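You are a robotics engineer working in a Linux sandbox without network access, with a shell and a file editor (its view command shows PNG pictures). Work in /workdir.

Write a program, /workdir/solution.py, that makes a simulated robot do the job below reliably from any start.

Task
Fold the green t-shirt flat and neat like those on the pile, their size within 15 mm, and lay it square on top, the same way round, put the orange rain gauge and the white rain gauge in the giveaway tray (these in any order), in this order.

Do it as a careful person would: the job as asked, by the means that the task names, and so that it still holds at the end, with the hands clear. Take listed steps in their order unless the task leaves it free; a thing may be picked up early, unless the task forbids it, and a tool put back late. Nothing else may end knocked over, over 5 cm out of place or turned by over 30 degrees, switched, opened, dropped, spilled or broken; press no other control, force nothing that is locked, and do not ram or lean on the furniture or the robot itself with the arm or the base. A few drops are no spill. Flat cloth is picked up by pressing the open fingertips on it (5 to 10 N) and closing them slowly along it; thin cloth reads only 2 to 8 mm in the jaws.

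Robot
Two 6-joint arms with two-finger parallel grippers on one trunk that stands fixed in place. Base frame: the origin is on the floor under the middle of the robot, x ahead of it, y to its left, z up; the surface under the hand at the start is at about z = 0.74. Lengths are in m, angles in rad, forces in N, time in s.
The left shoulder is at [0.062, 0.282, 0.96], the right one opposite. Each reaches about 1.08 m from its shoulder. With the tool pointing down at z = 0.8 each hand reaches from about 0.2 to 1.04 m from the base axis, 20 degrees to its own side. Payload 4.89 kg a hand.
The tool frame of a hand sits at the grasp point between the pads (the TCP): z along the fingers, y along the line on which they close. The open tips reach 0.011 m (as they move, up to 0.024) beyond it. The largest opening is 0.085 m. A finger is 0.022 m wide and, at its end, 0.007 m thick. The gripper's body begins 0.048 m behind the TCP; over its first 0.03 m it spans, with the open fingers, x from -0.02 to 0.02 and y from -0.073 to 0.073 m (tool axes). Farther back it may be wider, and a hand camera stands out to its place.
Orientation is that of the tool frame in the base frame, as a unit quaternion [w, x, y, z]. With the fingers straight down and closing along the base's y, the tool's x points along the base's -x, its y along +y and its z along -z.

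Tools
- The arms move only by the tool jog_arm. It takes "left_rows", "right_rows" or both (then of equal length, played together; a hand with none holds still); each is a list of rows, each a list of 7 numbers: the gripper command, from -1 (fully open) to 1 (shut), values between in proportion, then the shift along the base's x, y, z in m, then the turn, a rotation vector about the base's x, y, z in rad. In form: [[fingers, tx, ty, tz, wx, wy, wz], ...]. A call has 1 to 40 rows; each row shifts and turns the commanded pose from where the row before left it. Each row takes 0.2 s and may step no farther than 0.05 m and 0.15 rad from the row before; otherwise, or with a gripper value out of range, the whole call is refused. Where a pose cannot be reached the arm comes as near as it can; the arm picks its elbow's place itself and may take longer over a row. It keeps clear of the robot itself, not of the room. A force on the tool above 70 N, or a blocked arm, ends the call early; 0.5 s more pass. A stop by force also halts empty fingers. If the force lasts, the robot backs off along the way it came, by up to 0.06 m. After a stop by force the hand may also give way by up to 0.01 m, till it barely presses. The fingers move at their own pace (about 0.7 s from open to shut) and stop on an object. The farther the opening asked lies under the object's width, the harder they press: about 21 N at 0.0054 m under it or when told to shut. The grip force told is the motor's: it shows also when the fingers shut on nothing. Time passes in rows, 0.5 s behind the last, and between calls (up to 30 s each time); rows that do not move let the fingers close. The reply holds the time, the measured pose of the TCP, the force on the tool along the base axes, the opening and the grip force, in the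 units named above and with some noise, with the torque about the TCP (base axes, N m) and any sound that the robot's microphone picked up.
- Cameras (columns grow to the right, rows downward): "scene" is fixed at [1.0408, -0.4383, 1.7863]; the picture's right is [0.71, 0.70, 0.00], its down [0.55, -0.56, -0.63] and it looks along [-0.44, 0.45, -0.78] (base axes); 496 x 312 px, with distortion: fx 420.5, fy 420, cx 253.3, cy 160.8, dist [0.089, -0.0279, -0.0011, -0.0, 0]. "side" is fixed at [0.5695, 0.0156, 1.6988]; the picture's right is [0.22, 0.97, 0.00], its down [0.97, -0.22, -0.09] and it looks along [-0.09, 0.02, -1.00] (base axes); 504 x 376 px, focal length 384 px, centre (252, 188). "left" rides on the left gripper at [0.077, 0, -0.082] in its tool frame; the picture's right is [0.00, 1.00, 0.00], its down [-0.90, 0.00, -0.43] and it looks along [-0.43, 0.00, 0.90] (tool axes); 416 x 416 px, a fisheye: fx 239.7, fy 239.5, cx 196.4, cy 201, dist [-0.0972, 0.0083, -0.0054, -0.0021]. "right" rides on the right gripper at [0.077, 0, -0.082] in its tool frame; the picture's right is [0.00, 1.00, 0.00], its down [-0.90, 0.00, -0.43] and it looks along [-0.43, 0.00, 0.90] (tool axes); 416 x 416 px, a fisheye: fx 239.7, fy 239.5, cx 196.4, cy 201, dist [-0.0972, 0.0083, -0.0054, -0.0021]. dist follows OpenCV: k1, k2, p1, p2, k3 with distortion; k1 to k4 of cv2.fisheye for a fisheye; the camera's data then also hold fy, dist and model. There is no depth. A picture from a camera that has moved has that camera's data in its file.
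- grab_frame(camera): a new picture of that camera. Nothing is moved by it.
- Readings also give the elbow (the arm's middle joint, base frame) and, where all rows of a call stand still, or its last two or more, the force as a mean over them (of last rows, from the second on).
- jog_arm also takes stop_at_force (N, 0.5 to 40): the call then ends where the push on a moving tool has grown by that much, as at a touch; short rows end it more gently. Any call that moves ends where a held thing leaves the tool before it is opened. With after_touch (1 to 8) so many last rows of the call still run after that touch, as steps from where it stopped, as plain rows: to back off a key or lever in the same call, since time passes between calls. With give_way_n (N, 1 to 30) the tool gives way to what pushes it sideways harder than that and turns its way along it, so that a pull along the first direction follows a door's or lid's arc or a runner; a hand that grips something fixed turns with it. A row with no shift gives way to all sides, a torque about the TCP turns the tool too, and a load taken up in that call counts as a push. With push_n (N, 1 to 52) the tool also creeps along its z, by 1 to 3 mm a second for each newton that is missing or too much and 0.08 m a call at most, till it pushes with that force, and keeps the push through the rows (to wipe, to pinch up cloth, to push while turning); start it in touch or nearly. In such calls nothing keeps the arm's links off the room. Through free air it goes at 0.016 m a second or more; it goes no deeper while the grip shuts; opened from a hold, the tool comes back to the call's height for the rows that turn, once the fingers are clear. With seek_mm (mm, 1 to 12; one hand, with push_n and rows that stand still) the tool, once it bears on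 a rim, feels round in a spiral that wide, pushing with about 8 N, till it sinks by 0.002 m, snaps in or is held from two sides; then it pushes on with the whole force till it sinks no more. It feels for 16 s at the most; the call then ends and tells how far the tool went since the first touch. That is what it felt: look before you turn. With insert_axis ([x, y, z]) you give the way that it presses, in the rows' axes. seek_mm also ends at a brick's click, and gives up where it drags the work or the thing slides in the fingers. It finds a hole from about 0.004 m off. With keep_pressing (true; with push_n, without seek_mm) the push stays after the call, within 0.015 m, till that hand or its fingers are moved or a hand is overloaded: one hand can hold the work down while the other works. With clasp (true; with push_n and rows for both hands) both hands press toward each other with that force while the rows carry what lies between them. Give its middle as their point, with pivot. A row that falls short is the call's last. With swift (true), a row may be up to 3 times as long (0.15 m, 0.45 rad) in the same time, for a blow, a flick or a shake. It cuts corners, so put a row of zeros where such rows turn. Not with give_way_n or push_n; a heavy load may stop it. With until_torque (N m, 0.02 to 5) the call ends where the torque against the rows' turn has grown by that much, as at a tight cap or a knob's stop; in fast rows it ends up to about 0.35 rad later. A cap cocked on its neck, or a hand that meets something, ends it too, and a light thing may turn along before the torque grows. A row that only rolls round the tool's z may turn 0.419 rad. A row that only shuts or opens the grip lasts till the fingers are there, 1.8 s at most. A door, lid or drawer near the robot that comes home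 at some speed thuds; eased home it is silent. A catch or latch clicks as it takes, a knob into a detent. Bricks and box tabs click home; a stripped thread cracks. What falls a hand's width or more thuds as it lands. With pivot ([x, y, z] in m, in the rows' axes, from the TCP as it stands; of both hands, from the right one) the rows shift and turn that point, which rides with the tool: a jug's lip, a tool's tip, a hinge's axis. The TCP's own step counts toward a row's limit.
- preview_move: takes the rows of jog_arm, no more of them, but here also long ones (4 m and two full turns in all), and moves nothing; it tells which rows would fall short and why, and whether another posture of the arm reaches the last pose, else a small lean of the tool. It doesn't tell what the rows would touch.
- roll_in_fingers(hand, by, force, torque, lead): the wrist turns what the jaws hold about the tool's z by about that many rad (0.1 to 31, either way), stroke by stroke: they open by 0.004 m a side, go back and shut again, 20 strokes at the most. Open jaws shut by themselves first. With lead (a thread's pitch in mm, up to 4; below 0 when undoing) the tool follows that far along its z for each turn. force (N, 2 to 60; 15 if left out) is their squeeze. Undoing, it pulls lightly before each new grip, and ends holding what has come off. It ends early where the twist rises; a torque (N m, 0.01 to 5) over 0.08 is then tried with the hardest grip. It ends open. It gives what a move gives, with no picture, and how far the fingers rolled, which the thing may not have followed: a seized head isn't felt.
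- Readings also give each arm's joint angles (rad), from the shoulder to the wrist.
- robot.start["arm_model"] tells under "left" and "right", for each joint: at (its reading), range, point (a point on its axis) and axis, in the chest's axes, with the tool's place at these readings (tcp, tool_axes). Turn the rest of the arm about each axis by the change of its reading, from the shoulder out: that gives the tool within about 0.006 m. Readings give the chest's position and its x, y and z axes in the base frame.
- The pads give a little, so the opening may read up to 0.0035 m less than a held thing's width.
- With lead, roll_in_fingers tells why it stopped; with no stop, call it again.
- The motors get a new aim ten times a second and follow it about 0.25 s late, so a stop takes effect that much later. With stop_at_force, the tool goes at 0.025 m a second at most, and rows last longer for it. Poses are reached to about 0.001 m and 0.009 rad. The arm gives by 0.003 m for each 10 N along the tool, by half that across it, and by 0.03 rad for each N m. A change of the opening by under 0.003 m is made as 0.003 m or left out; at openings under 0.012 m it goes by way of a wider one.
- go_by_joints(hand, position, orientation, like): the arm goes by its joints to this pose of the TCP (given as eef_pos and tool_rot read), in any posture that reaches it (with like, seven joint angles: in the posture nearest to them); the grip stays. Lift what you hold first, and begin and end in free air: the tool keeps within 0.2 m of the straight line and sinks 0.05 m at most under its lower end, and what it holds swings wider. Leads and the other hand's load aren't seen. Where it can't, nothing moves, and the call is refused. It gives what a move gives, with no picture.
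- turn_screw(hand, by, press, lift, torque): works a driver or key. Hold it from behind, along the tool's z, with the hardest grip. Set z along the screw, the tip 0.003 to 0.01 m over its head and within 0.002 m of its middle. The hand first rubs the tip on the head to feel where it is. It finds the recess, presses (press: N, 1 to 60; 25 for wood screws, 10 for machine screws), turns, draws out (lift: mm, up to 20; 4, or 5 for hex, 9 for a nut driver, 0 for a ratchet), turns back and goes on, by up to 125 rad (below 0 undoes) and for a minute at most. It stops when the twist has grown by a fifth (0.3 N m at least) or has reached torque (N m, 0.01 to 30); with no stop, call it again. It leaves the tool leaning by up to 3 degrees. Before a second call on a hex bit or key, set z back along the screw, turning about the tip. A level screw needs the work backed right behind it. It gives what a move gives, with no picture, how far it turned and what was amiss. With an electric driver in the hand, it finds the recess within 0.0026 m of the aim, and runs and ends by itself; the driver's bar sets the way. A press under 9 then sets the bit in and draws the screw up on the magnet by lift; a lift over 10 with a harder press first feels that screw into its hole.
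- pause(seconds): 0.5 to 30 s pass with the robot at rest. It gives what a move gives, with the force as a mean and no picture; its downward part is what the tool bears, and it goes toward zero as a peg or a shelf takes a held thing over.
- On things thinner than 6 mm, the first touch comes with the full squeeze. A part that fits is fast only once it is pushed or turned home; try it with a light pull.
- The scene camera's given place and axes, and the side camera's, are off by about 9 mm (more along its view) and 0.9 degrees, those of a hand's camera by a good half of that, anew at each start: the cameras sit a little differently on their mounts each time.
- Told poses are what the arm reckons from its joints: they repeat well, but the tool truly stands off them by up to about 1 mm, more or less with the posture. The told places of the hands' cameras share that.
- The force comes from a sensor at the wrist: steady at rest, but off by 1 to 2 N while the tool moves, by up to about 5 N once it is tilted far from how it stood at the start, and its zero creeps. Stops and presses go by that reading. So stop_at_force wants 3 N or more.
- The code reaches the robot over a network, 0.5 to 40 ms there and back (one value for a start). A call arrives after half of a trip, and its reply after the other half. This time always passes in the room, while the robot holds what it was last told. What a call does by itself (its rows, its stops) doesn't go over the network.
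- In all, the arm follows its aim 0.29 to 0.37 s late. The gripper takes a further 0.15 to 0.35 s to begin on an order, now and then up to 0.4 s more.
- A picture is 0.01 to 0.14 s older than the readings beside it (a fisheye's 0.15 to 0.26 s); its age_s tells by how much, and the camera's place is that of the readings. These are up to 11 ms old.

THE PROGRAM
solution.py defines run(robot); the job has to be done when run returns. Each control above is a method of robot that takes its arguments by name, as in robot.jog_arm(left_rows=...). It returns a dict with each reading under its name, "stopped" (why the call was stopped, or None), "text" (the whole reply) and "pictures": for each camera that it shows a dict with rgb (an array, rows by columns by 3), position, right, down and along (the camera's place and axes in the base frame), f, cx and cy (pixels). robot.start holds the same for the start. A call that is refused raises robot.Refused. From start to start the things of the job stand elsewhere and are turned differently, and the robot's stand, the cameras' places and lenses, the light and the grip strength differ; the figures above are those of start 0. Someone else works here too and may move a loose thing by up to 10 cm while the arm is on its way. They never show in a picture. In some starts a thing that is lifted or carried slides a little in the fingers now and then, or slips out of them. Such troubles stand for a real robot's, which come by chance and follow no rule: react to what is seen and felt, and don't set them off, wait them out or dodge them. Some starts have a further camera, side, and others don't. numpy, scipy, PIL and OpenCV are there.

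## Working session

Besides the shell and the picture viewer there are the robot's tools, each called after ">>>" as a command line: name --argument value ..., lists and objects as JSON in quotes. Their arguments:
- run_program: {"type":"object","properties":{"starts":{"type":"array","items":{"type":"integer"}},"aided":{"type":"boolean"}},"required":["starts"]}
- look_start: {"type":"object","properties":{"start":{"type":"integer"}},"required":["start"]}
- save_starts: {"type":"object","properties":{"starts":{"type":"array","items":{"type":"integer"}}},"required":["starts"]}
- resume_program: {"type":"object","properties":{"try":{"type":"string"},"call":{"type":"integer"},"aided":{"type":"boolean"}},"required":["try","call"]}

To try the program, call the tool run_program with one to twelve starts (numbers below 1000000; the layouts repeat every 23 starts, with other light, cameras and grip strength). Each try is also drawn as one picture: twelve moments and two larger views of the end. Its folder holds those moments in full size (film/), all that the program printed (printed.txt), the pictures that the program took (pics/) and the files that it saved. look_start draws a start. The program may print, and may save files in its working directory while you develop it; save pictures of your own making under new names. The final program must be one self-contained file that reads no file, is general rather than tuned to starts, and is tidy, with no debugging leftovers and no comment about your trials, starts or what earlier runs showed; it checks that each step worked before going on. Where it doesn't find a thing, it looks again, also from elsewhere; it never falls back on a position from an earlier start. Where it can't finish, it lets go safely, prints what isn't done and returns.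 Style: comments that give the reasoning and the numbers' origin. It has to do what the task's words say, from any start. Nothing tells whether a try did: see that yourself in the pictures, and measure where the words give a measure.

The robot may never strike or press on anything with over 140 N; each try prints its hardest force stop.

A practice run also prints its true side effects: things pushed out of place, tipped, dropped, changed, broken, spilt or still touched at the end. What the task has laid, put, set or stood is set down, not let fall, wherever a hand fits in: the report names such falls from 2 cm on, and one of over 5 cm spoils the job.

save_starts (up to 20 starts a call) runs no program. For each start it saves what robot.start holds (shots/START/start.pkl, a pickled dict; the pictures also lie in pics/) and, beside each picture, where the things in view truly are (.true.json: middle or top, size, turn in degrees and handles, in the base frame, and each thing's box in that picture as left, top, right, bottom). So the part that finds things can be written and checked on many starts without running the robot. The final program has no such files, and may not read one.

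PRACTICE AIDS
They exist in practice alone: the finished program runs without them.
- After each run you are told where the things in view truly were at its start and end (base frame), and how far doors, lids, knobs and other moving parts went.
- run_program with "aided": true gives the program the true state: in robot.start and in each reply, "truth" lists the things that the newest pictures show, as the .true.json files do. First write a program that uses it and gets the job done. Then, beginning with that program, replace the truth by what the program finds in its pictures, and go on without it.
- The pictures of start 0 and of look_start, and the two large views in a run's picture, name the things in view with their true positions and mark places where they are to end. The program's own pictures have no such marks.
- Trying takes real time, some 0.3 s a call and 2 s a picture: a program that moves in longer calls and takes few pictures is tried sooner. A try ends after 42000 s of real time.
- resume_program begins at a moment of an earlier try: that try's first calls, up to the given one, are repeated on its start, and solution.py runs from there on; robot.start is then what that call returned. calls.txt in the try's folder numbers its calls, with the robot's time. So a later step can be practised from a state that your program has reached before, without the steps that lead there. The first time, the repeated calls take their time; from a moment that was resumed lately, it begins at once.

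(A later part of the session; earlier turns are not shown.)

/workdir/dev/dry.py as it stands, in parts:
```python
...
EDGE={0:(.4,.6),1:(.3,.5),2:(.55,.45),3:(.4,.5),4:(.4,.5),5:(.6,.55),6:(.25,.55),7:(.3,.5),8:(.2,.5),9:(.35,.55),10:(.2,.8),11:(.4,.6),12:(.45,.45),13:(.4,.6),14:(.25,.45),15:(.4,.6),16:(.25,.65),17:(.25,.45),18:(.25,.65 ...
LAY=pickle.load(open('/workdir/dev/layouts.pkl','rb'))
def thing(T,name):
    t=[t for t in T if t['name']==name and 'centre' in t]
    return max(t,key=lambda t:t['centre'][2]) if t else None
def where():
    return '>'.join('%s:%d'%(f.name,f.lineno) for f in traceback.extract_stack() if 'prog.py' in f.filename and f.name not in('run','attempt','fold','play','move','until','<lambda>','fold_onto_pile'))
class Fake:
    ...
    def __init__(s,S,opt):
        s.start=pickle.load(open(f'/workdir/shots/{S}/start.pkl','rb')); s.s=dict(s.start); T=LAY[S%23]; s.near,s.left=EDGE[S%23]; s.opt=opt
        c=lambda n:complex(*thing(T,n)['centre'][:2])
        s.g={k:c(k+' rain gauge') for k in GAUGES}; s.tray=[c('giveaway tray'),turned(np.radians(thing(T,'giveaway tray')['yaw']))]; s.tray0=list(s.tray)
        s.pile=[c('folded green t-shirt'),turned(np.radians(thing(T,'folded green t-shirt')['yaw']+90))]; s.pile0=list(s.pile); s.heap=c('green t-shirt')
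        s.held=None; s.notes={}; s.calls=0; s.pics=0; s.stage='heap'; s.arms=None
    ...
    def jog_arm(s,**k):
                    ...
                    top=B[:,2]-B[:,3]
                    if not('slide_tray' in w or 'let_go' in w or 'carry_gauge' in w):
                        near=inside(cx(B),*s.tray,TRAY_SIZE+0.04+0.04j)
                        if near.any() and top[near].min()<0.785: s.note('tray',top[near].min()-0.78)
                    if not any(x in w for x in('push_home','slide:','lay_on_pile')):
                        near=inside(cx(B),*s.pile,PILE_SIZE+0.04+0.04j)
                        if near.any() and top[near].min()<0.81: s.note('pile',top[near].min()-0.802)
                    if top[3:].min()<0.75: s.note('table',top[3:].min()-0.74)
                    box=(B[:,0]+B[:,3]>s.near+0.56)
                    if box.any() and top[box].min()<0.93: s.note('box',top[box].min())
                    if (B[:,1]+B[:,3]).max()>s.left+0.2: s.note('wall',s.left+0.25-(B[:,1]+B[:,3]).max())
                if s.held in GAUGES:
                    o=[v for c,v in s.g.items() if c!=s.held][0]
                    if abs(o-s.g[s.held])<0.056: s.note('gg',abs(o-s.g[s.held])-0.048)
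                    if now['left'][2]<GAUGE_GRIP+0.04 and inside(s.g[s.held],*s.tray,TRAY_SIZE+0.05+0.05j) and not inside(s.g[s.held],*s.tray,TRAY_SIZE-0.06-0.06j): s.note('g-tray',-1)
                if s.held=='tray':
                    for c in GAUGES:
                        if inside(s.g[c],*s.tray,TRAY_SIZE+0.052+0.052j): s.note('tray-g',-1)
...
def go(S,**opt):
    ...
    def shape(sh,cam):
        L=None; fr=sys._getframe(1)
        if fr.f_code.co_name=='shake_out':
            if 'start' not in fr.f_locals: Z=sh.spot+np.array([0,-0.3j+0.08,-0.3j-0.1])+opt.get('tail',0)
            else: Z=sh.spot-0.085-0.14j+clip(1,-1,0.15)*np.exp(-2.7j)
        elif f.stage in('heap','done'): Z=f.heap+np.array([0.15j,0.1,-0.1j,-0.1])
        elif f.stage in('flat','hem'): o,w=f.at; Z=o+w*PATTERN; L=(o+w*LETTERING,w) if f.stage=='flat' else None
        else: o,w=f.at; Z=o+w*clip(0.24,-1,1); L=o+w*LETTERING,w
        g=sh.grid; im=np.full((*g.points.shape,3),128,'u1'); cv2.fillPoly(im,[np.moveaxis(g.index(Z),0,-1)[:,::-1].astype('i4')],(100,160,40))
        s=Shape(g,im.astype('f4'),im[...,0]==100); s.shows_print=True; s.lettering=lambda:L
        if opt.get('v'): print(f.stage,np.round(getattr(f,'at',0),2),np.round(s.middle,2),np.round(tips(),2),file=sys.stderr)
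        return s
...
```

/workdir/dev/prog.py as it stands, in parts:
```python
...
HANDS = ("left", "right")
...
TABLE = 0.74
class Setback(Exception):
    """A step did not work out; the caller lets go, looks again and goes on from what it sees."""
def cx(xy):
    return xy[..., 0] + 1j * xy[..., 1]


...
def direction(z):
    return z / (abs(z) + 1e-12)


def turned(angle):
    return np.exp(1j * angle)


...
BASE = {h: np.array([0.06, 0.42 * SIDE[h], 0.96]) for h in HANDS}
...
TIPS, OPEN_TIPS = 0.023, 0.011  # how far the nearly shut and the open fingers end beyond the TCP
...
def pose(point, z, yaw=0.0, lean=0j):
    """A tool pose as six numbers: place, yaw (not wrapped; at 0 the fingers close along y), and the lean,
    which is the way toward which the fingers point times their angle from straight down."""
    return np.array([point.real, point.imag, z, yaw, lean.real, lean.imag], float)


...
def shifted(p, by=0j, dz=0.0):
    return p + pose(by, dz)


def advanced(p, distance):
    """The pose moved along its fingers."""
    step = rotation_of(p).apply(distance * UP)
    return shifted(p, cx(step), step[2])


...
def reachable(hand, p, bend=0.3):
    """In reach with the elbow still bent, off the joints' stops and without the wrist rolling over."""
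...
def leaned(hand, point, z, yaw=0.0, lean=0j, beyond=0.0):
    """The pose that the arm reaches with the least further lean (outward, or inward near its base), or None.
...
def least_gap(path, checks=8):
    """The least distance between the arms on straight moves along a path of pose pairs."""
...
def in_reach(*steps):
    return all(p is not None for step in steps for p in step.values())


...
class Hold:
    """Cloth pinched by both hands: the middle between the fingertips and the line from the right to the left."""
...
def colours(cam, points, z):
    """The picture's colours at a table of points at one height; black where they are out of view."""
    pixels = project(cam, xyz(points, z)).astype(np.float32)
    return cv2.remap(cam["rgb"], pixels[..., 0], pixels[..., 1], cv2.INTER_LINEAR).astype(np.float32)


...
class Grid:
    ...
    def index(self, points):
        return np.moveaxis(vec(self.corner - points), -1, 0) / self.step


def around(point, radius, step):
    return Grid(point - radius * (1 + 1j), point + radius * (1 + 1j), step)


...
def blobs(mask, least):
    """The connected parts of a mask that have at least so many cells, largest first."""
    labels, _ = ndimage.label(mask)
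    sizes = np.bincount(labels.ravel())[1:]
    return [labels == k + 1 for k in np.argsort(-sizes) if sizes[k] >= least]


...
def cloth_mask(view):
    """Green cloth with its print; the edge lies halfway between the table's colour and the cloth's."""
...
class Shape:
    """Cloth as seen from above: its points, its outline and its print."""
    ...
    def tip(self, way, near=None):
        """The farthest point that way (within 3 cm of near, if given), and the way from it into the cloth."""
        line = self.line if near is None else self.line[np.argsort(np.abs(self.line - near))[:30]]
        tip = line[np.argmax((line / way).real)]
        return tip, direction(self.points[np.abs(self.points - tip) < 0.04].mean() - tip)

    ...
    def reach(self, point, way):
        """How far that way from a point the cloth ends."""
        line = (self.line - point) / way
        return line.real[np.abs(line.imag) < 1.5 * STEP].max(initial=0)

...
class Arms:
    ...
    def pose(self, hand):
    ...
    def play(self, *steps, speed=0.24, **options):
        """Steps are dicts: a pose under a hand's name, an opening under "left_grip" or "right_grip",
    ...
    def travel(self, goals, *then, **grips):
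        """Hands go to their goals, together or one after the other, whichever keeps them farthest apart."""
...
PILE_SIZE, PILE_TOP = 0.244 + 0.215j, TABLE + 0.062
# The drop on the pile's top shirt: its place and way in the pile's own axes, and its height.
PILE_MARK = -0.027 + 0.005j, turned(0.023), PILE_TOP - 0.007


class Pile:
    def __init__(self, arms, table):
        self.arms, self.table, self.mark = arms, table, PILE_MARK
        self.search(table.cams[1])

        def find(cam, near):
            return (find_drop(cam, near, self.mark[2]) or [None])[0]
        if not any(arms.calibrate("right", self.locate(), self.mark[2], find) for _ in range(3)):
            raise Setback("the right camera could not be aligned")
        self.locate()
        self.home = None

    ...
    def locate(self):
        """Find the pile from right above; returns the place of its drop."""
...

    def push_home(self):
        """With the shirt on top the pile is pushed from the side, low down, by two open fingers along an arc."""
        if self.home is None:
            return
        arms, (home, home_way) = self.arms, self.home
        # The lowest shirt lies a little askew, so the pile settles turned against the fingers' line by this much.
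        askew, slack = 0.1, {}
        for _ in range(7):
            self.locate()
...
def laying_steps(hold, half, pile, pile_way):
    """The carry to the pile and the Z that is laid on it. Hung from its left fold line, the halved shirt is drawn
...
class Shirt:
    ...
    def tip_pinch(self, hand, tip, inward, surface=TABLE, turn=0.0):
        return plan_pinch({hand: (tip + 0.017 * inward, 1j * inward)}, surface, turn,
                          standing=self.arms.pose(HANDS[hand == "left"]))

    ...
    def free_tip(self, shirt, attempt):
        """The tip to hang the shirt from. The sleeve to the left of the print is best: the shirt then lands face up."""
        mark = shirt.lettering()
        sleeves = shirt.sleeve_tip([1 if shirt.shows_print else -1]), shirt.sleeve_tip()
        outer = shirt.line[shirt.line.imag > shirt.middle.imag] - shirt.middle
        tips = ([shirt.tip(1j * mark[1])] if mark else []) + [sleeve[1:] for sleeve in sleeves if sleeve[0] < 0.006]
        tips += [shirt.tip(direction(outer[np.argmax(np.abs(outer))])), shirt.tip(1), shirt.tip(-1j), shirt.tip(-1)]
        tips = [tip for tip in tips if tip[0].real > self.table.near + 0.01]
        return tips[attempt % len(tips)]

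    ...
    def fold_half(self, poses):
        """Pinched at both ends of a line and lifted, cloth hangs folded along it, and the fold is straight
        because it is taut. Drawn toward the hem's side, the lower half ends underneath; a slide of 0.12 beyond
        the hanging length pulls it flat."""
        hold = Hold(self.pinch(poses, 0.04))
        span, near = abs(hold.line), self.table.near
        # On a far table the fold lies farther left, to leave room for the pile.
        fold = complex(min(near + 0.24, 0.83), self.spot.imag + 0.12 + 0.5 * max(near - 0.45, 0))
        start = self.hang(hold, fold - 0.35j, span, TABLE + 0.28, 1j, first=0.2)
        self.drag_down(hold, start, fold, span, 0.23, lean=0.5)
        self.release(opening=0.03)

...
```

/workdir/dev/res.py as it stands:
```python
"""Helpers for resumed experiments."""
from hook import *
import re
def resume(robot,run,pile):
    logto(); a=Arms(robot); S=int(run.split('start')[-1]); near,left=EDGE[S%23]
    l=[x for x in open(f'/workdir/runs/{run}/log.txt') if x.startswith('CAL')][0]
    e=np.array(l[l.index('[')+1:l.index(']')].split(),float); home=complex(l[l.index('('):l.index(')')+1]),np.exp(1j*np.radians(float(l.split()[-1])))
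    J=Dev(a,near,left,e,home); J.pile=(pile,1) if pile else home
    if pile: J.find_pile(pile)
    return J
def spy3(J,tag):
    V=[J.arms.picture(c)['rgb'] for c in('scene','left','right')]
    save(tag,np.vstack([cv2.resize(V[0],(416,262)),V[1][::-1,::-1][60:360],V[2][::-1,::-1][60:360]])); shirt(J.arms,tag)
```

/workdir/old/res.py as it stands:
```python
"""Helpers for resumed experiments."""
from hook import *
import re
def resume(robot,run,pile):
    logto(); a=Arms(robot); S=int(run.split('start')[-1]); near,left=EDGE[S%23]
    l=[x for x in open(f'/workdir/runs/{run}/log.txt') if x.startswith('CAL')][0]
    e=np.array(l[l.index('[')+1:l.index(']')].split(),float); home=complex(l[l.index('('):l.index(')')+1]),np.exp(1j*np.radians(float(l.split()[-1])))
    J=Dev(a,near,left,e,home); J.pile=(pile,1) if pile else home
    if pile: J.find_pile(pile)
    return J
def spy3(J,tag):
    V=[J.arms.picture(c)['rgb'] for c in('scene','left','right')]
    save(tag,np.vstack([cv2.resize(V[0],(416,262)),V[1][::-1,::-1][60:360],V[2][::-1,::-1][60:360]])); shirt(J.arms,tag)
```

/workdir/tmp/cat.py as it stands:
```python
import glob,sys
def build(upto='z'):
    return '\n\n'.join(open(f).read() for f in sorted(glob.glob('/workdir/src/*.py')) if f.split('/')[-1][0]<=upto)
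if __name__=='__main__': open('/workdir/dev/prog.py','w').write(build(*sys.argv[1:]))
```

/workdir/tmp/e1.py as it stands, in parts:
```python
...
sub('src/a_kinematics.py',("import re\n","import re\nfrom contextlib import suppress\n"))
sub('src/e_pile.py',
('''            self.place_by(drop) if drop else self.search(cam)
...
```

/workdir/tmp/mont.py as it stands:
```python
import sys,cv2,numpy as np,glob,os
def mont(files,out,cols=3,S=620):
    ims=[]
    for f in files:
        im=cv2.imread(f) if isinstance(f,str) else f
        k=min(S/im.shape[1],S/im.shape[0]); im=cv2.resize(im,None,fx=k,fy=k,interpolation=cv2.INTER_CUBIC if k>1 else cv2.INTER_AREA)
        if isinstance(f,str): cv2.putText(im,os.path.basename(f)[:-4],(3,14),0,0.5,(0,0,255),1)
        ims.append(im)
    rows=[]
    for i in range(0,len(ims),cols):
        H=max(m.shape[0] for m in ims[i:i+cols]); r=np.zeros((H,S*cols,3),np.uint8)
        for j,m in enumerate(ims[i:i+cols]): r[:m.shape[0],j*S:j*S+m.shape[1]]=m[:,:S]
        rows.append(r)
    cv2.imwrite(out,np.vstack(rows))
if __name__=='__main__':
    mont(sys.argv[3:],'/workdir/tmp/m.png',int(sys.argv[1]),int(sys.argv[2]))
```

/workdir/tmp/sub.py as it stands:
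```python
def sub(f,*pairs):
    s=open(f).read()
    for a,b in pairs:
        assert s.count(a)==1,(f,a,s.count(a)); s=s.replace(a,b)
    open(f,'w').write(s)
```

```bash
cd /workdir; cat old/sol017.py | cut -c1-250; sed -n 195,300p old/cloth.py
```

```text
import sys; sys.path.insert(0,'/workdir/dev')
from hook import *
B=dict(fold=0.24,slide=0.08,lean1=0.5,line=0.104,turn=-0.16,rise=0.17,end=0.088,lean2=0.55,rounds=5)
CFG={9:{**B},21:{**B,'turn':-0.14,'rise':0.185},7:{**B,'lean1':0,'lean2':0.0},0:{**B,'rise':0.15,'slide':0.12},4:{**B,'turn':-0.145,'end':0.08},17:{**B,'shoulders':1}}
def run(robot):
    logto(); a=Arms(robot); S=start_no(); near,left=EDGE[S%23]
    T=list(survey(a)); e,pile,pu=calibrate(a,at(thing(T,'folded green t-shirt')['centre'],0.8))
    a.move({'right':pose([0.55,-0.5,1.15])},speed=0.5,swift=True); clear2(a,T)
    J=Dev(a,near,left,e,(pile,pu)); J.C=CFG[S]; J.heap=cx(np.array(thing(T,'green t-shirt')['centre']))
    try:
        J.fold_shirt(); J.find_print(J.pile[0],0.815); J.oblique(); J.return_pile()
    except Exception: print('FAIL',traceback.format_exc())
    def middle_line(self, shirt):
        """The pinches for the fold across the middle; None unless the shirt lies face up at its full width there."""
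        mark = shirt.lettering()
        if mark is None or abs(np.angle(mark[1] / np.exp(-0.5j))) > 1.6:
            return None
        way = mark[1]
        middle = mark[0] - way * (self.C["fold"] + LETTERING)
        ends = dict(zip(("right", "left"), shirt.ends(middle, 1j * way)))
        below = abs(shirt.ends(middle, way)[0] - middle)
        print("CHECK middle", [abs(end - middle) for end in ends.values()], below)
        if any(not -0.016 < abs(end - middle) - SEAM < 0.03 for end in ends.values()) or below < 0.1:
            return None
        points = {h: end - SIDE[h] * 0.02j * way for h, end in ends.items()}
        return {h: (p, way) for h, p in points.items()} if min(p.real for p in points.values()) > self.near + 0.01 else None

    def fold_half(self, line):
        """Pinched at both ends of a line and lifted, cloth hangs folded along it, and the fold is straight
        because it is taut. Laid down toward the hem, the lower half ends underneath."""
        self.pinch(line, opening=0.04, turn=np.angle(1 / (line["left"][0] - line["right"][0])))
        span, depth, slide = max(abs(self.holding()[1]), 2 * (SEAM - 0.018)), 0.23, self.C["slide"]
        fold = complex(min(self.near + 0.24, 0.82), self.spot.imag + 0.12)
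        start = self.hang(fold - 1j * (depth + slide), span, TABLE + 0.28, first=0.2)
        self.drag_down(start, span, 1j, depth, slide, lean=self.C["lean1"])
        self.release(opening=0.03)

    def halved(self, shirt):
        """Middle of the fold, way to the collar and length of a shirt that is well folded in half, else None."""
        mark = shirt.lettering()
        if mark is None:
            return None
        fold, out, bow = shirt.edge(mark[0], -mark[1], 0.11)
        if abs(fold - mark[0]) > 0.1:
            return None
        # The collar's points make the length; beside them the hem should show beyond the sloping shoulders.
        reach = np.array([abs(shirt.ends(fold + 1j * out * a, out)[0] - fold - 1j * out * a) for a in (-0.1, -0.058, 0.058, 0.1)])
        print("CHECK half", abs(fold - mark[0]), np.angle(-out / mark[1]), bow, reach, [abs(e - mark[0]) for e in shirt.ends(mark[0] + 0.03 * out, 1j * out)])
        if bow > 0.012 or abs(np.angle(-out / mark[1])) > 0.1 or abs(reach.max() - LENGTH - 0.004) > 0.025:
            return None
        return fold, -out, reach.max()

    def lay_on_pile(self, fold, way, length):
        """Hung from its left fold line the shirt is laid down in a Z: first the right sleeve and side, as far as
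        the pile's right edge, and then the body back over them, with the left sleeve and side trailing beneath."""
        C = self.C
        out, ends = 1j * way, {"left": 0.016, "right": length - 0.043}
        pile, pile_way = self.pile
        self.pinch({h: (fold + way * ends[h] + out * C["line"], out) for h in HANDS}, TABLE + 2 * PLY,
                   np.angle(pile_way / way), pile - fold, opening=0.04)
        start, span = self.holding()
        line, left = span * pile_way / way, 1j * pile_way
        middle = pile + pile_way * ((ends["left"] + ends["right"] - length) / 2)

        def over(across, height, lean=0.0):
            return self.carried(middle + across * left, line, PILE_TOP + height, lean=-lean * left)
        lifted = start - 0.2 * out, span, PILE_TOP + 0.39
        turn = C["turn"]
        self.move(self.carried(start - 0.03 * out, span, TABLE + 0.08), self.carried(*lifted),
                  *self.swung(lifted, (middle + (turn + 0.235) * left, line, lifted[2])), STILL, speed=0.3, swift=True)
        self.spy()
        self.move(over(turn + 0.235, 0.36), over(turn + 0.16, 0.33), over(turn, 0.17), {"time": 0.2},
                  over(-0.1, C["rise"]), over(C["end"] - 0.05, 0.05, C["lean2"]),
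                  {**over(C["end"], 0.022, C["lean2"]), "speed": 0.09}, speed=0.2)
        self.release(opening=0.03)

    def fold_shirt(self):
        """Look, do the step that fits what is seen, and look again."""
        shirt = self.look(self.heap + 0.02, 1.05)
        for _ in range(self.C["rounds"]):
            try:
                half, line = self.halved(shirt), self.middle_line(shirt)
                origin, turn, misfit = shirt.collar()
                if half:
                    self.half_look(half)
                    self.fetch_pile(shirt)
                    self.lay_on_pile(*half)
                    return
                if line and not self.C.pop("shoulders", 0):
                    self.fold_half(line)
                elif misfit < 0.006 and shirt.area > 0.12:
                    self.lay_by_shoulders(origin, turn, shirt.drop is not None or shirt.dark > 0.0003)
                else:
                    outer = shirt.line[shirt.line.imag > shirt.middle.imag] - shirt.middle
                    tip, inward = shirt.tip(direction(outer[np.argmax(np.abs(outer))]))
                    if abs(tip - cx(BASE["right"])) < 0.95:
                        self.shake_out(tip, inward)
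                    else:
                        self.draw_nearer(tip, inward)
            except Setback as setback:
                print("Starting over:", setback)
                self.release()
            shirt = self.look()
        raise Setback("the shirt would not fold")

    # The pile

    def find_print(self, point, z):
        mark = drop_mark(self.picture(point + 0.06, 1.06), vec(point), z)
        if mark is None:
            raise Setback("the print on the pile is not to be seen")
        return cx(mark[0]), cx(mark[1])

    def find_pile(self, near):
        point, way = self.find_print(near, PILE_PRINT_Z)
        way *= np.exp(-0.023j)
        self.pile = point - way * PILE_PRINT, way
```

```bash
cd /workdir; python - <<'EOF'
import sys; sys.path.insert(0,'tmp')
from mont import mont
import glob
mont([glob.glob(f'shots/{s}/pics/*scene*.png')[0] for s in (2,5,7,17,19,20,22,10,8)],'tmp/m.png',3,560)
EOF
```

```text
(no output)
```

View /workdir/tmp/m.png

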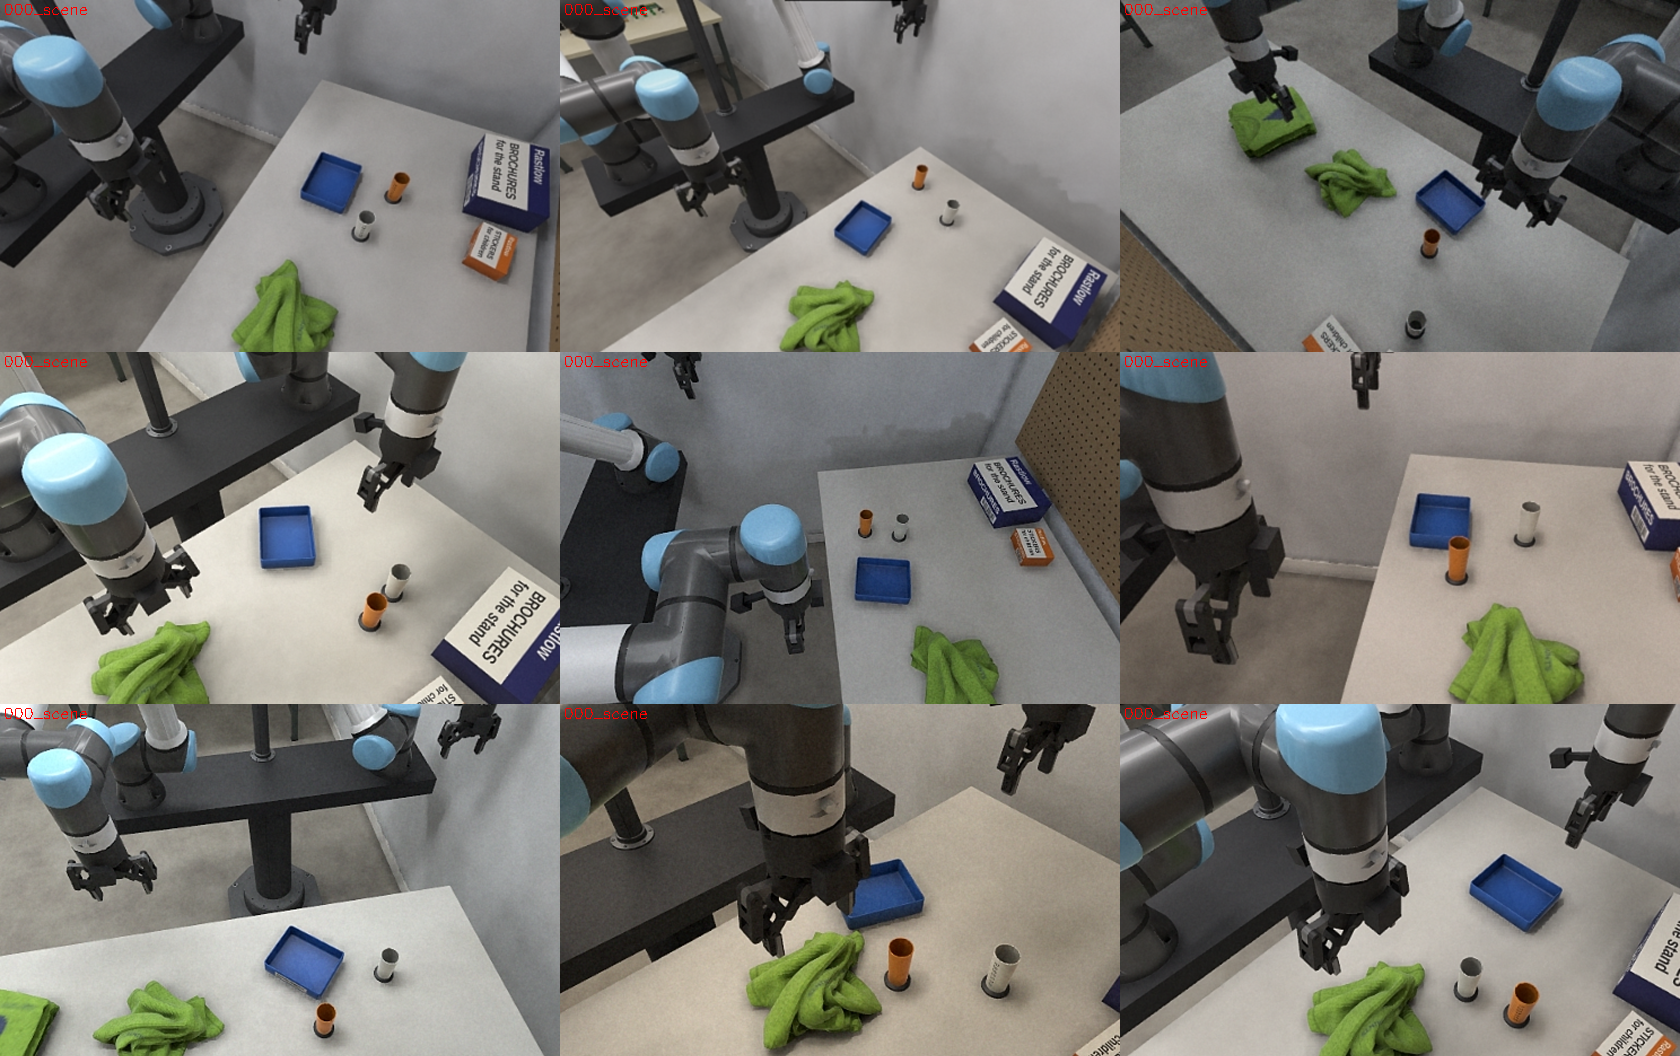

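```bash
cd /workdir; sed -n 1140,1147p dev/prog.py; python - <<'EOF'
import sys; sys.path.insert(0,'/workdir/dev')
from dry import *
for k in range(23):
    T=LAY[k]; h=thing(T,'green t-shirt')['centre']; p=thing(T,'folded green t-shirt')
    if EDGE[k][0]>=0.45: print(k,EDGE[k],h[:2],p['centre'][:2],round(np.radians(p['yaw']+90),2))
EOF
ls runs/013_start19 runs/013_start5 | head -30
```

```text
        these two it shows the other sleeve; hung from that sleeve and the hem's corner it falls open."""
        arms, spot = self.arms, self.spot
        if self.tip_pinch("right", tip, inward) is None or abs(tip - cx(BASE["right"])) > 0.97:
            arms.travel({"right": self.table.rest("right")})
            self.pinch(self.tip_pinch("left", tip, inward))
            self.put_down()
            tip, inward = self.look().tip(-1j)
        self.pinch(self.tip_pinch("right", tip, inward))
2 (0.55, 0.45) [0.826, -0.377] [0.861, -0.694] -0.47
5 (0.6, 0.55) [0.924, -0.192] [0.931, -0.56] -0.05
12 (0.45, 0.45) [0.75, -0.275] [0.627, -0.779] 0.0
19 (0.65, 0.45) [0.951, -0.34] [0.926, -0.691] 0.33
20 (0.6, 0.8) [0.891, 0.088] [0.93, -0.37] -0.12
22 (0.55, 0.45) [0.833, -0.377] [0.803, -0.723] -0.33
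runs/013_start19:
calls.txt
e.pkl
film
film.png
log.txt
out.pkl
pics
printed.txt
solution.py

runs/013_start5:
calls.txt
e.pkl
film
film.png
log.txt
out.pkl
pics
printed.txt
solution.py
```

```bash
cd /workdir; python - <<'EOF'
import sys; sys.path.insert(0,'tmp')
from sub import sub
s=open('src/e_pile.py').read()
s=s[:s.index('    def push_home(self):')]+'''    def plan_push(self, face):
        """A push toward home in one of the pile's own four directions: the poses from above down to the pile,
        along the arc, and back up, and where the pile then lies. None if that way is no use or out of reach."""
        home, home_way = self.home
        error, twist = (home - self.middle) / self.way / face, np.angle(home_way / self.way)
        length = abs(error) if abs(np.angle(error)) < 0.6 else error.real
        if length < 0.01:
            return None
        # A long push stops short, so that a second one can correct it.
        length -= 0.05 * (length > 0.15)
        # Two fingers 0.09 apart steer the pile round no tighter bend than 0.4 m, and 0.2 rad sideways.
        turn = np.clip(twist, -length / 0.4, length / 0.4)
        drift = np.clip(np.angle(error) - turn / 2, -0.2, 0.2)
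        count = int(np.ceil(length / 0.03))
        normals = self.way * face * turned(turn * np.arange(count + 1) / count)
        path = self.middle + np.r_[0, np.cumsum(normals[1:] + normals[:-1]) / 2 * turned(drift) * length / count]
        half = (PILE_SIZE.imag if face.imag else PILE_SIZE.real) / 2 + self.slack[face]
        yaws = np.unwrap(np.angle(normals * turned(ASKEW)))
        # The fingers lean, so that the hand stays off the shirt on top.
        for lean in (0.4, 0.25):
            poses = [advanced(pose(point - half * n, TABLE + 0.012, yaw, lean * turned(yaw)), -OPEN_TIPS)
                     for point, n, yaw in zip(path, normals, yaws)]
            before, after = shifted(poses[0], -0.035 * normals[0]), shifted(poses[-1], -0.03 * normals[-1])
            over = [leaned("right", cx(p), 0.93, p[3], cx(p[4:])) for p in (before, after)]
            poses = [over[0], before, *poses, after, over[1]]
            if all(p is not None and reachable("right", p) for p in poses):
                return [{"right": p} for p in poses], (path[-1], normals[-1] / face)
        return None

    def push_home(self):
        """With the shirt on top the pile is pushed from the side, low down, by two open fingers."""
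        if self.home is None:
            return
        home, home_way = self.home
        self.locate()
        for _ in range(6):
            faces = sorted(self.slack, key=lambda face: -((home - self.middle) / self.way / face).real)
            face, plan = next(((face, plan) for face in faces if (plan := self.plan_push(face))), (None, None))
            if plan is None or abs(home - self.middle) < 0.016:
                break
            steps, (goal, self.way) = plan
            self.arms.travel(*steps[:2])
            self.arms.play({**steps[2], "speed": 0.08}, *steps[3:-2], speed=0.15)
            self.arms.play(*steps[-2:])
            self.middle = goal
            self.locate()
            self.slack[face] = np.clip(self.slack[face] + ((self.middle - goal) / self.way / face).real, -0.015, 0.02)
        if abs(home - self.middle) > 0.04 or abs(np.angle(home_way / self.way)) > 0.45:
            raise Setback("the pile is not back in its place")
        self.home = None
'''
open('src/e_pile.py','w').write(s)
sub('src/e_pile.py',
('''PILE_TOP - 0.007
''','''PILE_TOP - 0.007
ASKEW = 0.1  # the lowest shirt lies askew, so a pushed pile settles turned by this much against the fingers' line
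'''),
('''        self.arms, self.table, self.mark = arms, table, PILE_MARK
''','''        self.arms, self.table, self.mark, self.home = arms, table, PILE_MARK, None
        # How far each side stands out beyond the pile's size; every push tells it better.
        self.slack = dict.fromkeys((1, -1, 1j, -1j), 0.005)
'''),
('''        self.locate()
        self.home = None

    def search''','''        self.locate()

    def search'''))
sub('src/f_shirt.py',
('''        if self.tip_pinch("right", tip, inward) is None or abs(tip - cx(BASE["right"])) > 0.97:
''','''        if self.tip_pinch("right", tip, inward) is None:
'''),
('''        tips = [tip for tip in tips if tip[0].real > self.table.near + 0.01]
''','''        tips = [tip for tip in tips if tip[0].real > self.table.near + 0.01 and any(self.tip_pinch(h, *tip) for h in HANDS)]
        if not tips:
            raise Setback("no part of the shirt is within reach")
'''),
('''        # On a far table the fold lies farther left, to leave room for the pile.
        fold = complex(min(near + 0.24, 0.83), self.spot.imag + 0.12 + 0.5 * max(near - 0.45, 0))
''','''        # On a far table the fold lies farther left, for the left arm's reach and to leave room for the pile.
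        fold = complex(min(near + 0.24, 0.82), min(self.spot.imag + 0.12 + 1.5 * max(near - 0.43, 0), 0.25))
'''))
sub('dev/dry.py',
("Z=f.heap+np.array([0.15j,0.1,-0.1j,-0.1])","Z=f.heap+HEAP*f.hw"),
("s.heap=c('green t-shirt')","s.heap=c('green t-shirt'); s.hw=direction(complex(*thing(T,'green t-shirt')['neck'][:2])-s.heap)"),
("def where():","HEAP=pickle.load(open('/workdir/dev/heap.pkl','rb'))\ndef where():"),
("box=(B[:,0]+B[:,3]>s.near+0.56)","box=(B[:,0]+B[:,3]>s.near+0.56)&(B[:,1]+B[:,3]>s.left-0.56)"),
("top[box].min()<0.93","top[box].min()<0.89"))
EOF
python tmp/cat.py; python - <<'EOF'
import sys,pickle; sys.path.insert(0,'/workdir/dev')
from prog import *
cam,t=pickle.load(open('/workdir/runs/017_start9/c01_fold_shirt.pkl','rb'))
c=complex(*t['centre'][:2]); g=around(c,0.3,0.0015); v=colours(cam,g.points,0.744); m=[b for b in blobs(cloth_mask(v),1000) if b[200,200]][0]
s=Shape(g,v,m); w=direction(complex(*t['neck'][:2])-c); pickle.dump((s.line-c)/w,open('/workdir/dev/heap.pkl','wb')); print(c,w,s.area)
EOF
timeout 570 python dev/dry.py 2>&1 | cut -c1-330
```

```text
(0.645-0.23j) (0.799999999985454+0.5999999999890916j) 0.03707325
0 | 0.4 | OK | t=211 calls=128 pics=64 cpu=2 | pile 0.65 -0.53 -> 0.64 -0.29 -0.40
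1 | 0.3 | OK | t=212 calls=128 pics=64 cpu=2 | pile 0.51 -0.61 -> 0.54 -0.45 -0.27
2 | 0.55 | OK | t=229 calls=134 pics=67 cpu=4 | pile 0.86 -0.69 -> 0.73 -0.37 0.18
       unreach -1.0 lay_on_pile:1353>release:1106
3 | 0.4 | OK | t=217 calls=129 pics=65 cpu=2 | pile 0.64 -0.70 -> 0.64 -0.36 -0.57
4 | 0.4 | OK | t=214 calls=129 pics=65 cpu=3 | pile 0.69 -0.65 -> 0.66 -0.41 0.00
5 | 0.6 | FAIL | t=285 calls=156 pics=61 cpu=25 | SETBACK there is no place at which both hands reach the pile @lay_on_pile:1346>fetch_pile:1336 | SETBACK there is no place at which both hands reach the pile @lay_on_pile:1346>fetch_pile:1336 | SETBACK there is no place at which both hands reach the pile @lay_on_pile:1346>fetch_p
       pile -0.008 take_off_pile:1383>pinch:1089>travel:592
       tray-heap -1.0 restore_tray:872>slide_tray:844
6 | 0.25 | OK | t=208 calls=124 pics=63 cpu=2 | pile 0.48 -0.56 -> 0.51 -0.46 -0.17
7 | 0.3 | OK | t=218 calls=129 pics=65 cpu=2 | pile 0.60 -0.58 -> 0.66 -0.44 -0.10
8 | 0.2 | OK | t=216 calls=129 pics=65 cpu=2 | pile 0.47 -0.72 -> 0.46 -0.36 -0.60
       gauge -0.001 set_aside:864>slide_tray:844
9 | 0.35 | OK | t=217 calls=129 pics=65 cpu=2 | pile 0.57 -0.65 -> 0.57 -0.39 -0.43
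10 | 0.2 | OK | t=206 calls=122 pics=61 cpu=4 | pile 0.47 -0.32 -> 0.48 -0.23 -0.33
11 | 0.4 | OK | t=213 calls=129 pics=65 cpu=2 | pile 0.68 -0.50 -> 0.66 -0.28 -0.37
12 | 0.45 | OK | t=219 calls=130 pics=66 cpu=2 | pile 0.63 -0.78 -> 0.71 -0.42 -0.45
13 | 0.4 | OK | t=205 calls=124 pics=63 cpu=2 | pile 0.65 -0.49 -> 0.68 -0.41 -0.14
14 | 0.25 | OK | t=214 calls=128 pics=64 cpu=2 | pile 0.50 -0.65 -> 0.51 -0.35 -0.50
15 | 0.4 | OK | t=217 calls=129 pics=65 cpu=3 | pile 0.68 -0.47 -> 0.66 -0.29 -0.50
16 | 0.25 | OK | t=207 calls=123 pics=62 cpu=2 | pile 0.54 -0.50 -> 0.55 -0.44 0.10
17 | 0.25 | OK | t=219 calls=129 pics=65 cpu=2 | pile 0.57 -0.77 -> 0.65 -0.39 -0.02
18 | 0.25 | OK | t=213 calls=127 pics=63 cpu=2 | pile 0.44 -0.55 -> 0.47 -0.37 -0.30
19 | 0.65 | FAIL | t=216 calls=126 pics=65 cpu=2 | pile 0.93 -0.69 -> 0.93 -0.25 -0.68 | SETBACK the pile is not back in its place @push_home:1014
       gauge -0.004 halve:1291>fold_half:1261>release:1106
       table 0.002 halve:1291>fold_half:1260>drag_down:1140
       tray -0.028 halve:1291>fold_half:1261>release:1106
20 | 0.6 | FAIL | t=223 calls=131 pics=64 cpu=3 | pile 0.93 -0.37 -> 0.90 -0.29 -0.26 | SETBACK the pile is not back in its place @push_home:1014
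21 | 0.35 | OK | t=216 calls=128 pics=64 cpu=2 | pile 0.54 -0.67 -> 0.55 -0.43 -0.36
22 | 0.55 | FAIL | t=214 calls=126 pics=65 cpu=6 | pile 0.80 -0.72 -> 0.87 -0.30 -0.05 | SETBACK the pile is not back in its place @push_home:1014
```

```bash
cd /workdir; cat > tmp/d2.py <<'EOF'
import sys; sys.path.insert(0,'/workdir/dev')
from dry import *
np.set_printoptions(precision=2,suppress=True,linewidth=200)
def fp(sh,poses,half):
    print('half',np.round(half,2),poses,'miny',sh.seen.line.imag.min(),file=sys.stderr)
    for goal,way in eval(sys.argv[2]):
        steps=sum(laying_steps(Hold(poses),half,goal,turned(way)),[])
        print(goal,way,file=sys.stderr)
        for a,s in zip([steps[0]]+steps,steps): print('   ',s['left'],s['right'],in_reach(a,s) and '%.3f'%least_gap([a,s],2),file=sys.stderr)
    sys.exit()
Shirt.fetch_pile=fp
go(int(sys.argv[1]))
EOF
python tmp/d2.py 5 "[(0.78-0.2j,-0.2)]"; python tmp/d2.py 9 "[(0.57-0.39j,-0.1)]"; python tmp/d2.py 19 "[(0.80-0.2j,-0.2)]"; grep -n "def " old/res.py; cat runs/020_start9/solution.py | head -40
```

```text
4:def resume(robot,run,pile):
11:def spy3(J,tag):
import sys; sys.path.insert(0,'/workdir/dev')
from res import *
import glob
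N=len(glob.glob('/workdir/runs/0*_start9'))
def run(robot):
    J=resume(robot,'017_start9',0.559-0.398j); J.C=C=dict(fold=0.24,line=0.104,turn=-0.16,rise=0.15,end=0.094,lean2=0.55)
    V=int(os.getcwd().split('/')[-1][:3])%2; print('VARIANT',V)
    try:
        fold,way,length=J.halved(J.look()); self=J
        out,ends=1j*way,{"left":0.014,"right":length-0.043}; pile,pile_way=J.pile
        J.pinch({h:(fold+way*ends[h]+out*C["line"],out) for h in HANDS},TABLE+2*PLY,np.angle(pile_way/way),pile-fold,opening=0.04)
        start,span=J.holding(); span*=1+0.008/abs(span); line,left=span*pile_way/way,1j*pile_way
        middle=pile+pile_way*((ends["left"]+ends["right"]-length)/2)
        def over(across,height,lean=0.0,th=0.0,comp=1): return J.carried(middle+across*left-comp*th*height*pile_way,line*np.cos(th)*np.exp(1j*th*comp),PILE_TOP+height,abs(line)*np.sin(th),lean=-lean*left)
        lifted=start-0.2*out,span,PILE_TOP+0.39; turn=C['turn']
        J.move(J.carried(start-0.03*out,span,TABLE+0.08),J.carried(*lifted,0.03),speed=0.3,swift=True)
        if V:
            J.move(*J.swung(lifted,(middle+(turn+0.235)*left-0.07*pile_way,line,lifted[2]),0.04),over(turn+0.235,0.38,0,0.2),STILL,speed=0.3,swift=True); spy3(J,'swung')
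            J.move(over(turn+0.235,0.36,0,0.2),over(turn+0.16,0.33,0,0.2),over(turn+0.05,0.22,0,0.2),over(turn-0.01,0.17),speed=0.2); spy3(J,'turn')
        else:
            J.move(*J.swung(lifted,(middle+0.2*left-0.05*pile_way,line,lifted[2]),0.04),over(0.2,0.32,0,0.2),STILL,speed=0.3,swift=True); spy3(J,'swung')
            J.move(over(0.08,0.26,0,0.2),over(0.0,0.2,0,0.1),over(-0.06,0.17),over(-0.19,0.17),speed=0.2); spy3(J,'turn')
        J.move(over(-0.1,C["rise"]),over(C["end"]-0.05,0.05,C["lean2"]),{**over(C["end"],0.022,C["lean2"]),"speed":0.09},speed=0.2)
        J.release(opening=0.03); J.find_print(J.pile[0],0.815); J.oblique()
    except Exception: print('FAIL',traceback.format_exc())half [0.82+0.26j 0.  -1.j   0.24+0.j  ] {'left': array([ 0.92,  0.24,  0.76, -1.57,  0.  ,  0.  ]), 'right': array([ 0.92,  0.05,  0.77, -1.97,  0.19,  0.46])} miny 0.016733949372440177
(0.78-0.2j) -0.2
    [ 0.89  0.24  0.84 -1.57  0.    0.  ] [ 0.89  0.05  0.84 -1.97  0.19  0.46] 0.114
    [ 0.72  0.24  1.2  -1.57  0.    0.  ] [ 0.72  0.05  1.23 -1.97  0.19  0.46] 0.114
    [ 0.7   0.21  1.21 -1.3   0.    0.  ] [ 0.75  0.02  1.22 -1.7   0.06  0.5 ] 0.112
    [ 0.69  0.17  1.21 -1.02  0.    0.  ] [ 0.78  0.    1.22 -1.42  0.07  0.55] 0.111
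    [ 0.67  0.13  1.2  -0.75  0.    0.  ] [ 0.81 -0.01  1.22 -1.15  0.12  0.58] 0.096
    [ 0.67  0.08  1.2  -0.47  0.    0.  ] [ 0.83 -0.02  1.23 -0.87  0.2   0.57] 0.069
    [ 0.66  0.03  1.2  -0.2   0.    0.  ] [ 0.84 -0.02  1.23 -0.6   0.25  0.51] 0.040
    [0.65 0.01 1.13 0.   0.   0.  ] [ 0.83  0.    1.16 -0.4   0.15  0.42] 0.032
    [ 0.64 -0.11  1.07  0.    0.    0.  ] [ 0.82 -0.11  1.1  -0.4  -0.07  0.28] 0.035
    [ 0.65 -0.18  1.02 -0.1   0.    0.  ] [ 0.84 -0.21  1.03 -0.5  -0.19  0.27] 0.052
    [ 0.66 -0.24  0.99 -0.2   0.08 -0.06] [ 0.85 -0.28  0.99 -0.6  -0.26  0.28] 0.090
    [ 0.63 -0.37  0.99 -0.2   0.28 -0.29] [ 0.83 -0.42  0.99 -0.6  -0.36  0.27] 0.129
    [ 0.65 -0.27  0.97 -0.2   0.11 -0.1 ] [ 0.85 -0.32  0.97 -0.6  -0.31  0.28] 0.118
    [ 0.68 -0.12  0.87 -0.2  -0.11 -0.54] [ 0.87 -0.17  0.87 -0.6  -0.13 -0.2 ] 0.062
    [ 0.69 -0.07  0.84 -0.2  -0.11 -0.54] [ 0.88 -0.12  0.85 -0.6  -0.08 -0.17] 0.058
half [ 0.59+0.13j -0.  -1.j    0.24+0.j  ] {'left': array([ 0.69,  0.11,  0.76, -1.57,  0.  ,  0.  ]), 'right': array([ 0.69, -0.07,  0.76, -1.57,  0.  ,  0.  ])} miny -0.11313787671509276
(0.57-0.39j) -0.1
    [ 0.66  0.12  0.84 -1.57  0.    0.  ] [ 0.66 -0.07  0.84 -1.57  0.    0.  ] 0.047
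    [ 0.49  0.12  1.2  -1.57  0.    0.  ] [ 0.49 -0.07  1.23 -1.57  0.    0.  ] 0.046
    [ 0.47  0.07  1.21 -1.28  0.    0.  ] [ 0.53 -0.11  1.22 -1.28  0.    0.  ] 0.044
    [ 0.45  0.02  1.21 -0.98  0.    0.  ] [ 0.56 -0.14  1.22 -0.98  0.    0.  ] 0.044
    [ 0.44 -0.04  1.2  -0.69  0.    0.  ] [ 0.59 -0.16  1.23 -0.69  0.    0.  ] 0.045
    [ 0.43 -0.11  1.2  -0.39  0.    0.  ] [ 0.61 -0.18  1.23 -0.39 -0.09  0.04] 0.046
    [ 0.43 -0.18  1.2  -0.1   0.    0.  ] [ 0.62 -0.19  1.23 -0.1  -0.1   0.01] 0.032
    [ 0.42 -0.19  1.13  0.1   0.    0.  ] [ 0.61 -0.17  1.16  0.1  -0.2  -0.02] 0.040
    [ 0.42 -0.31  1.07  0.1   0.    0.  ] [ 0.61 -0.29  1.1   0.1  -0.3  -0.03] 0.021
    [ 0.44 -0.38  1.02  0.    0.08 -0.12] [ 0.63 -0.39  1.03  0.   -0.1  -0.  ] 0.031
    [ 0.45 -0.43  0.99 -0.1   0.16 -0.25] [ 0.64 -0.46  1.   -0.1   0.    0.  ] 0.044
    [ 0.43 -0.56  0.99 -0.1   0.4  -0.75] [ 0.63 -0.6   1.   -0.1   0.    0.  ] 0.093
    [ 0.45 -0.47  0.97 -0.1   0.21 -0.34] [ 0.64 -0.5   0.98 -0.1   0.    0.  ] 0.067
    [ 0.47 -0.32  0.87 -0.1  -0.05 -0.55] [ 0.66 -0.34  0.87 -0.1  -0.25 -0.53] 0.051
    [ 0.47 -0.27  0.84 -0.1  -0.05 -0.55] [ 0.67 -0.29  0.84 -0.1  -0.25 -0.53] 0.053
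half [0.82+0.26j 0.  -1.j   0.24+0.j  ] {'left': array([ 0.92,  0.24,  0.76, -1.57,  0.  ,  0.  ]), 'right': array([ 0.92,  0.05,  0.77, -1.97,  0.19,  0.46])} miny 0.016713229996558165
(0.8-0.2j) -0.2
    [ 0.89  0.24  0.84 -1.57  0.    0.  ] [ 0.89  0.05  0.84 -1.97  0.19  0.46] 0.114
    [ 0.72  0.24  1.2  -1.57  0.    0.  ] [ 0.72  0.05  1.23 -1.97  0.19  0.46] 0.114
    [ 0.71  0.21  1.21 -1.3   0.    0.  ] [ 0.76  0.02  1.22 -1.7   0.06  0.5 ] 0.112
    [ 0.7   0.17  1.21 -1.02  0.    0.  ] [ 0.79  0.    1.22 -1.42  0.07  0.55] 0.111
    [ 0.69  0.13  1.2  -0.75  0.    0.  ] [ 0.82 -0.01  1.22 -1.15  0.12  0.58] 0.096
    [ 0.68  0.08  1.2  -0.47  0.    0.  ] [ 0.84 -0.02  1.23 -0.87  0.25  0.58] 0.066
    [ 0.68  0.03  1.2  -0.2   0.    0.  ] [ 0.86 -0.02  1.23 -0.6   0.3   0.52] 0.036
    [0.67 0.01 1.13 0.   0.   0.  ] [ 0.85  0.    1.16 -0.4   0.19  0.47] 0.028
    [ 0.66 -0.11  1.07  0.    0.    0.  ] [ 0.84 -0.11  1.1  -0.4  -0.02  0.29] 0.030
    [ 0.67 -0.18  1.02 -0.1   0.    0.  ] [ 0.86 -0.21  1.03 -0.5  -0.14  0.27] 0.042
    [ 0.68 -0.24  0.99 -0.2   0.12 -0.09] [ 0.87 -0.28  0.99 -0.6  -0.16  0.29] 0.080
    [ 0.65 -0.37  0.99 -0.2   0.32 -0.32] [ 0.84 -0.42  0.99 -0.6  -0.26  0.26] 0.121
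    [ 0.67 -0.27  0.97 -0.2   0.15 -0.13] [ 0.86 -0.32  0.97 -0.6  -0.26  0.28] 0.117
    [ 0.7  -0.12  0.87 -0.2  -0.11 -0.54] [ 0.89 -0.17  0.87 -0.6  -0.08 -0.2 ] 0.056
    [ 0.71 -0.07  0.84 -0.2  -0.11 -0.54] [ 0.9  -0.12  0.85 -0.6   0.02 -0.15] 0.047
```

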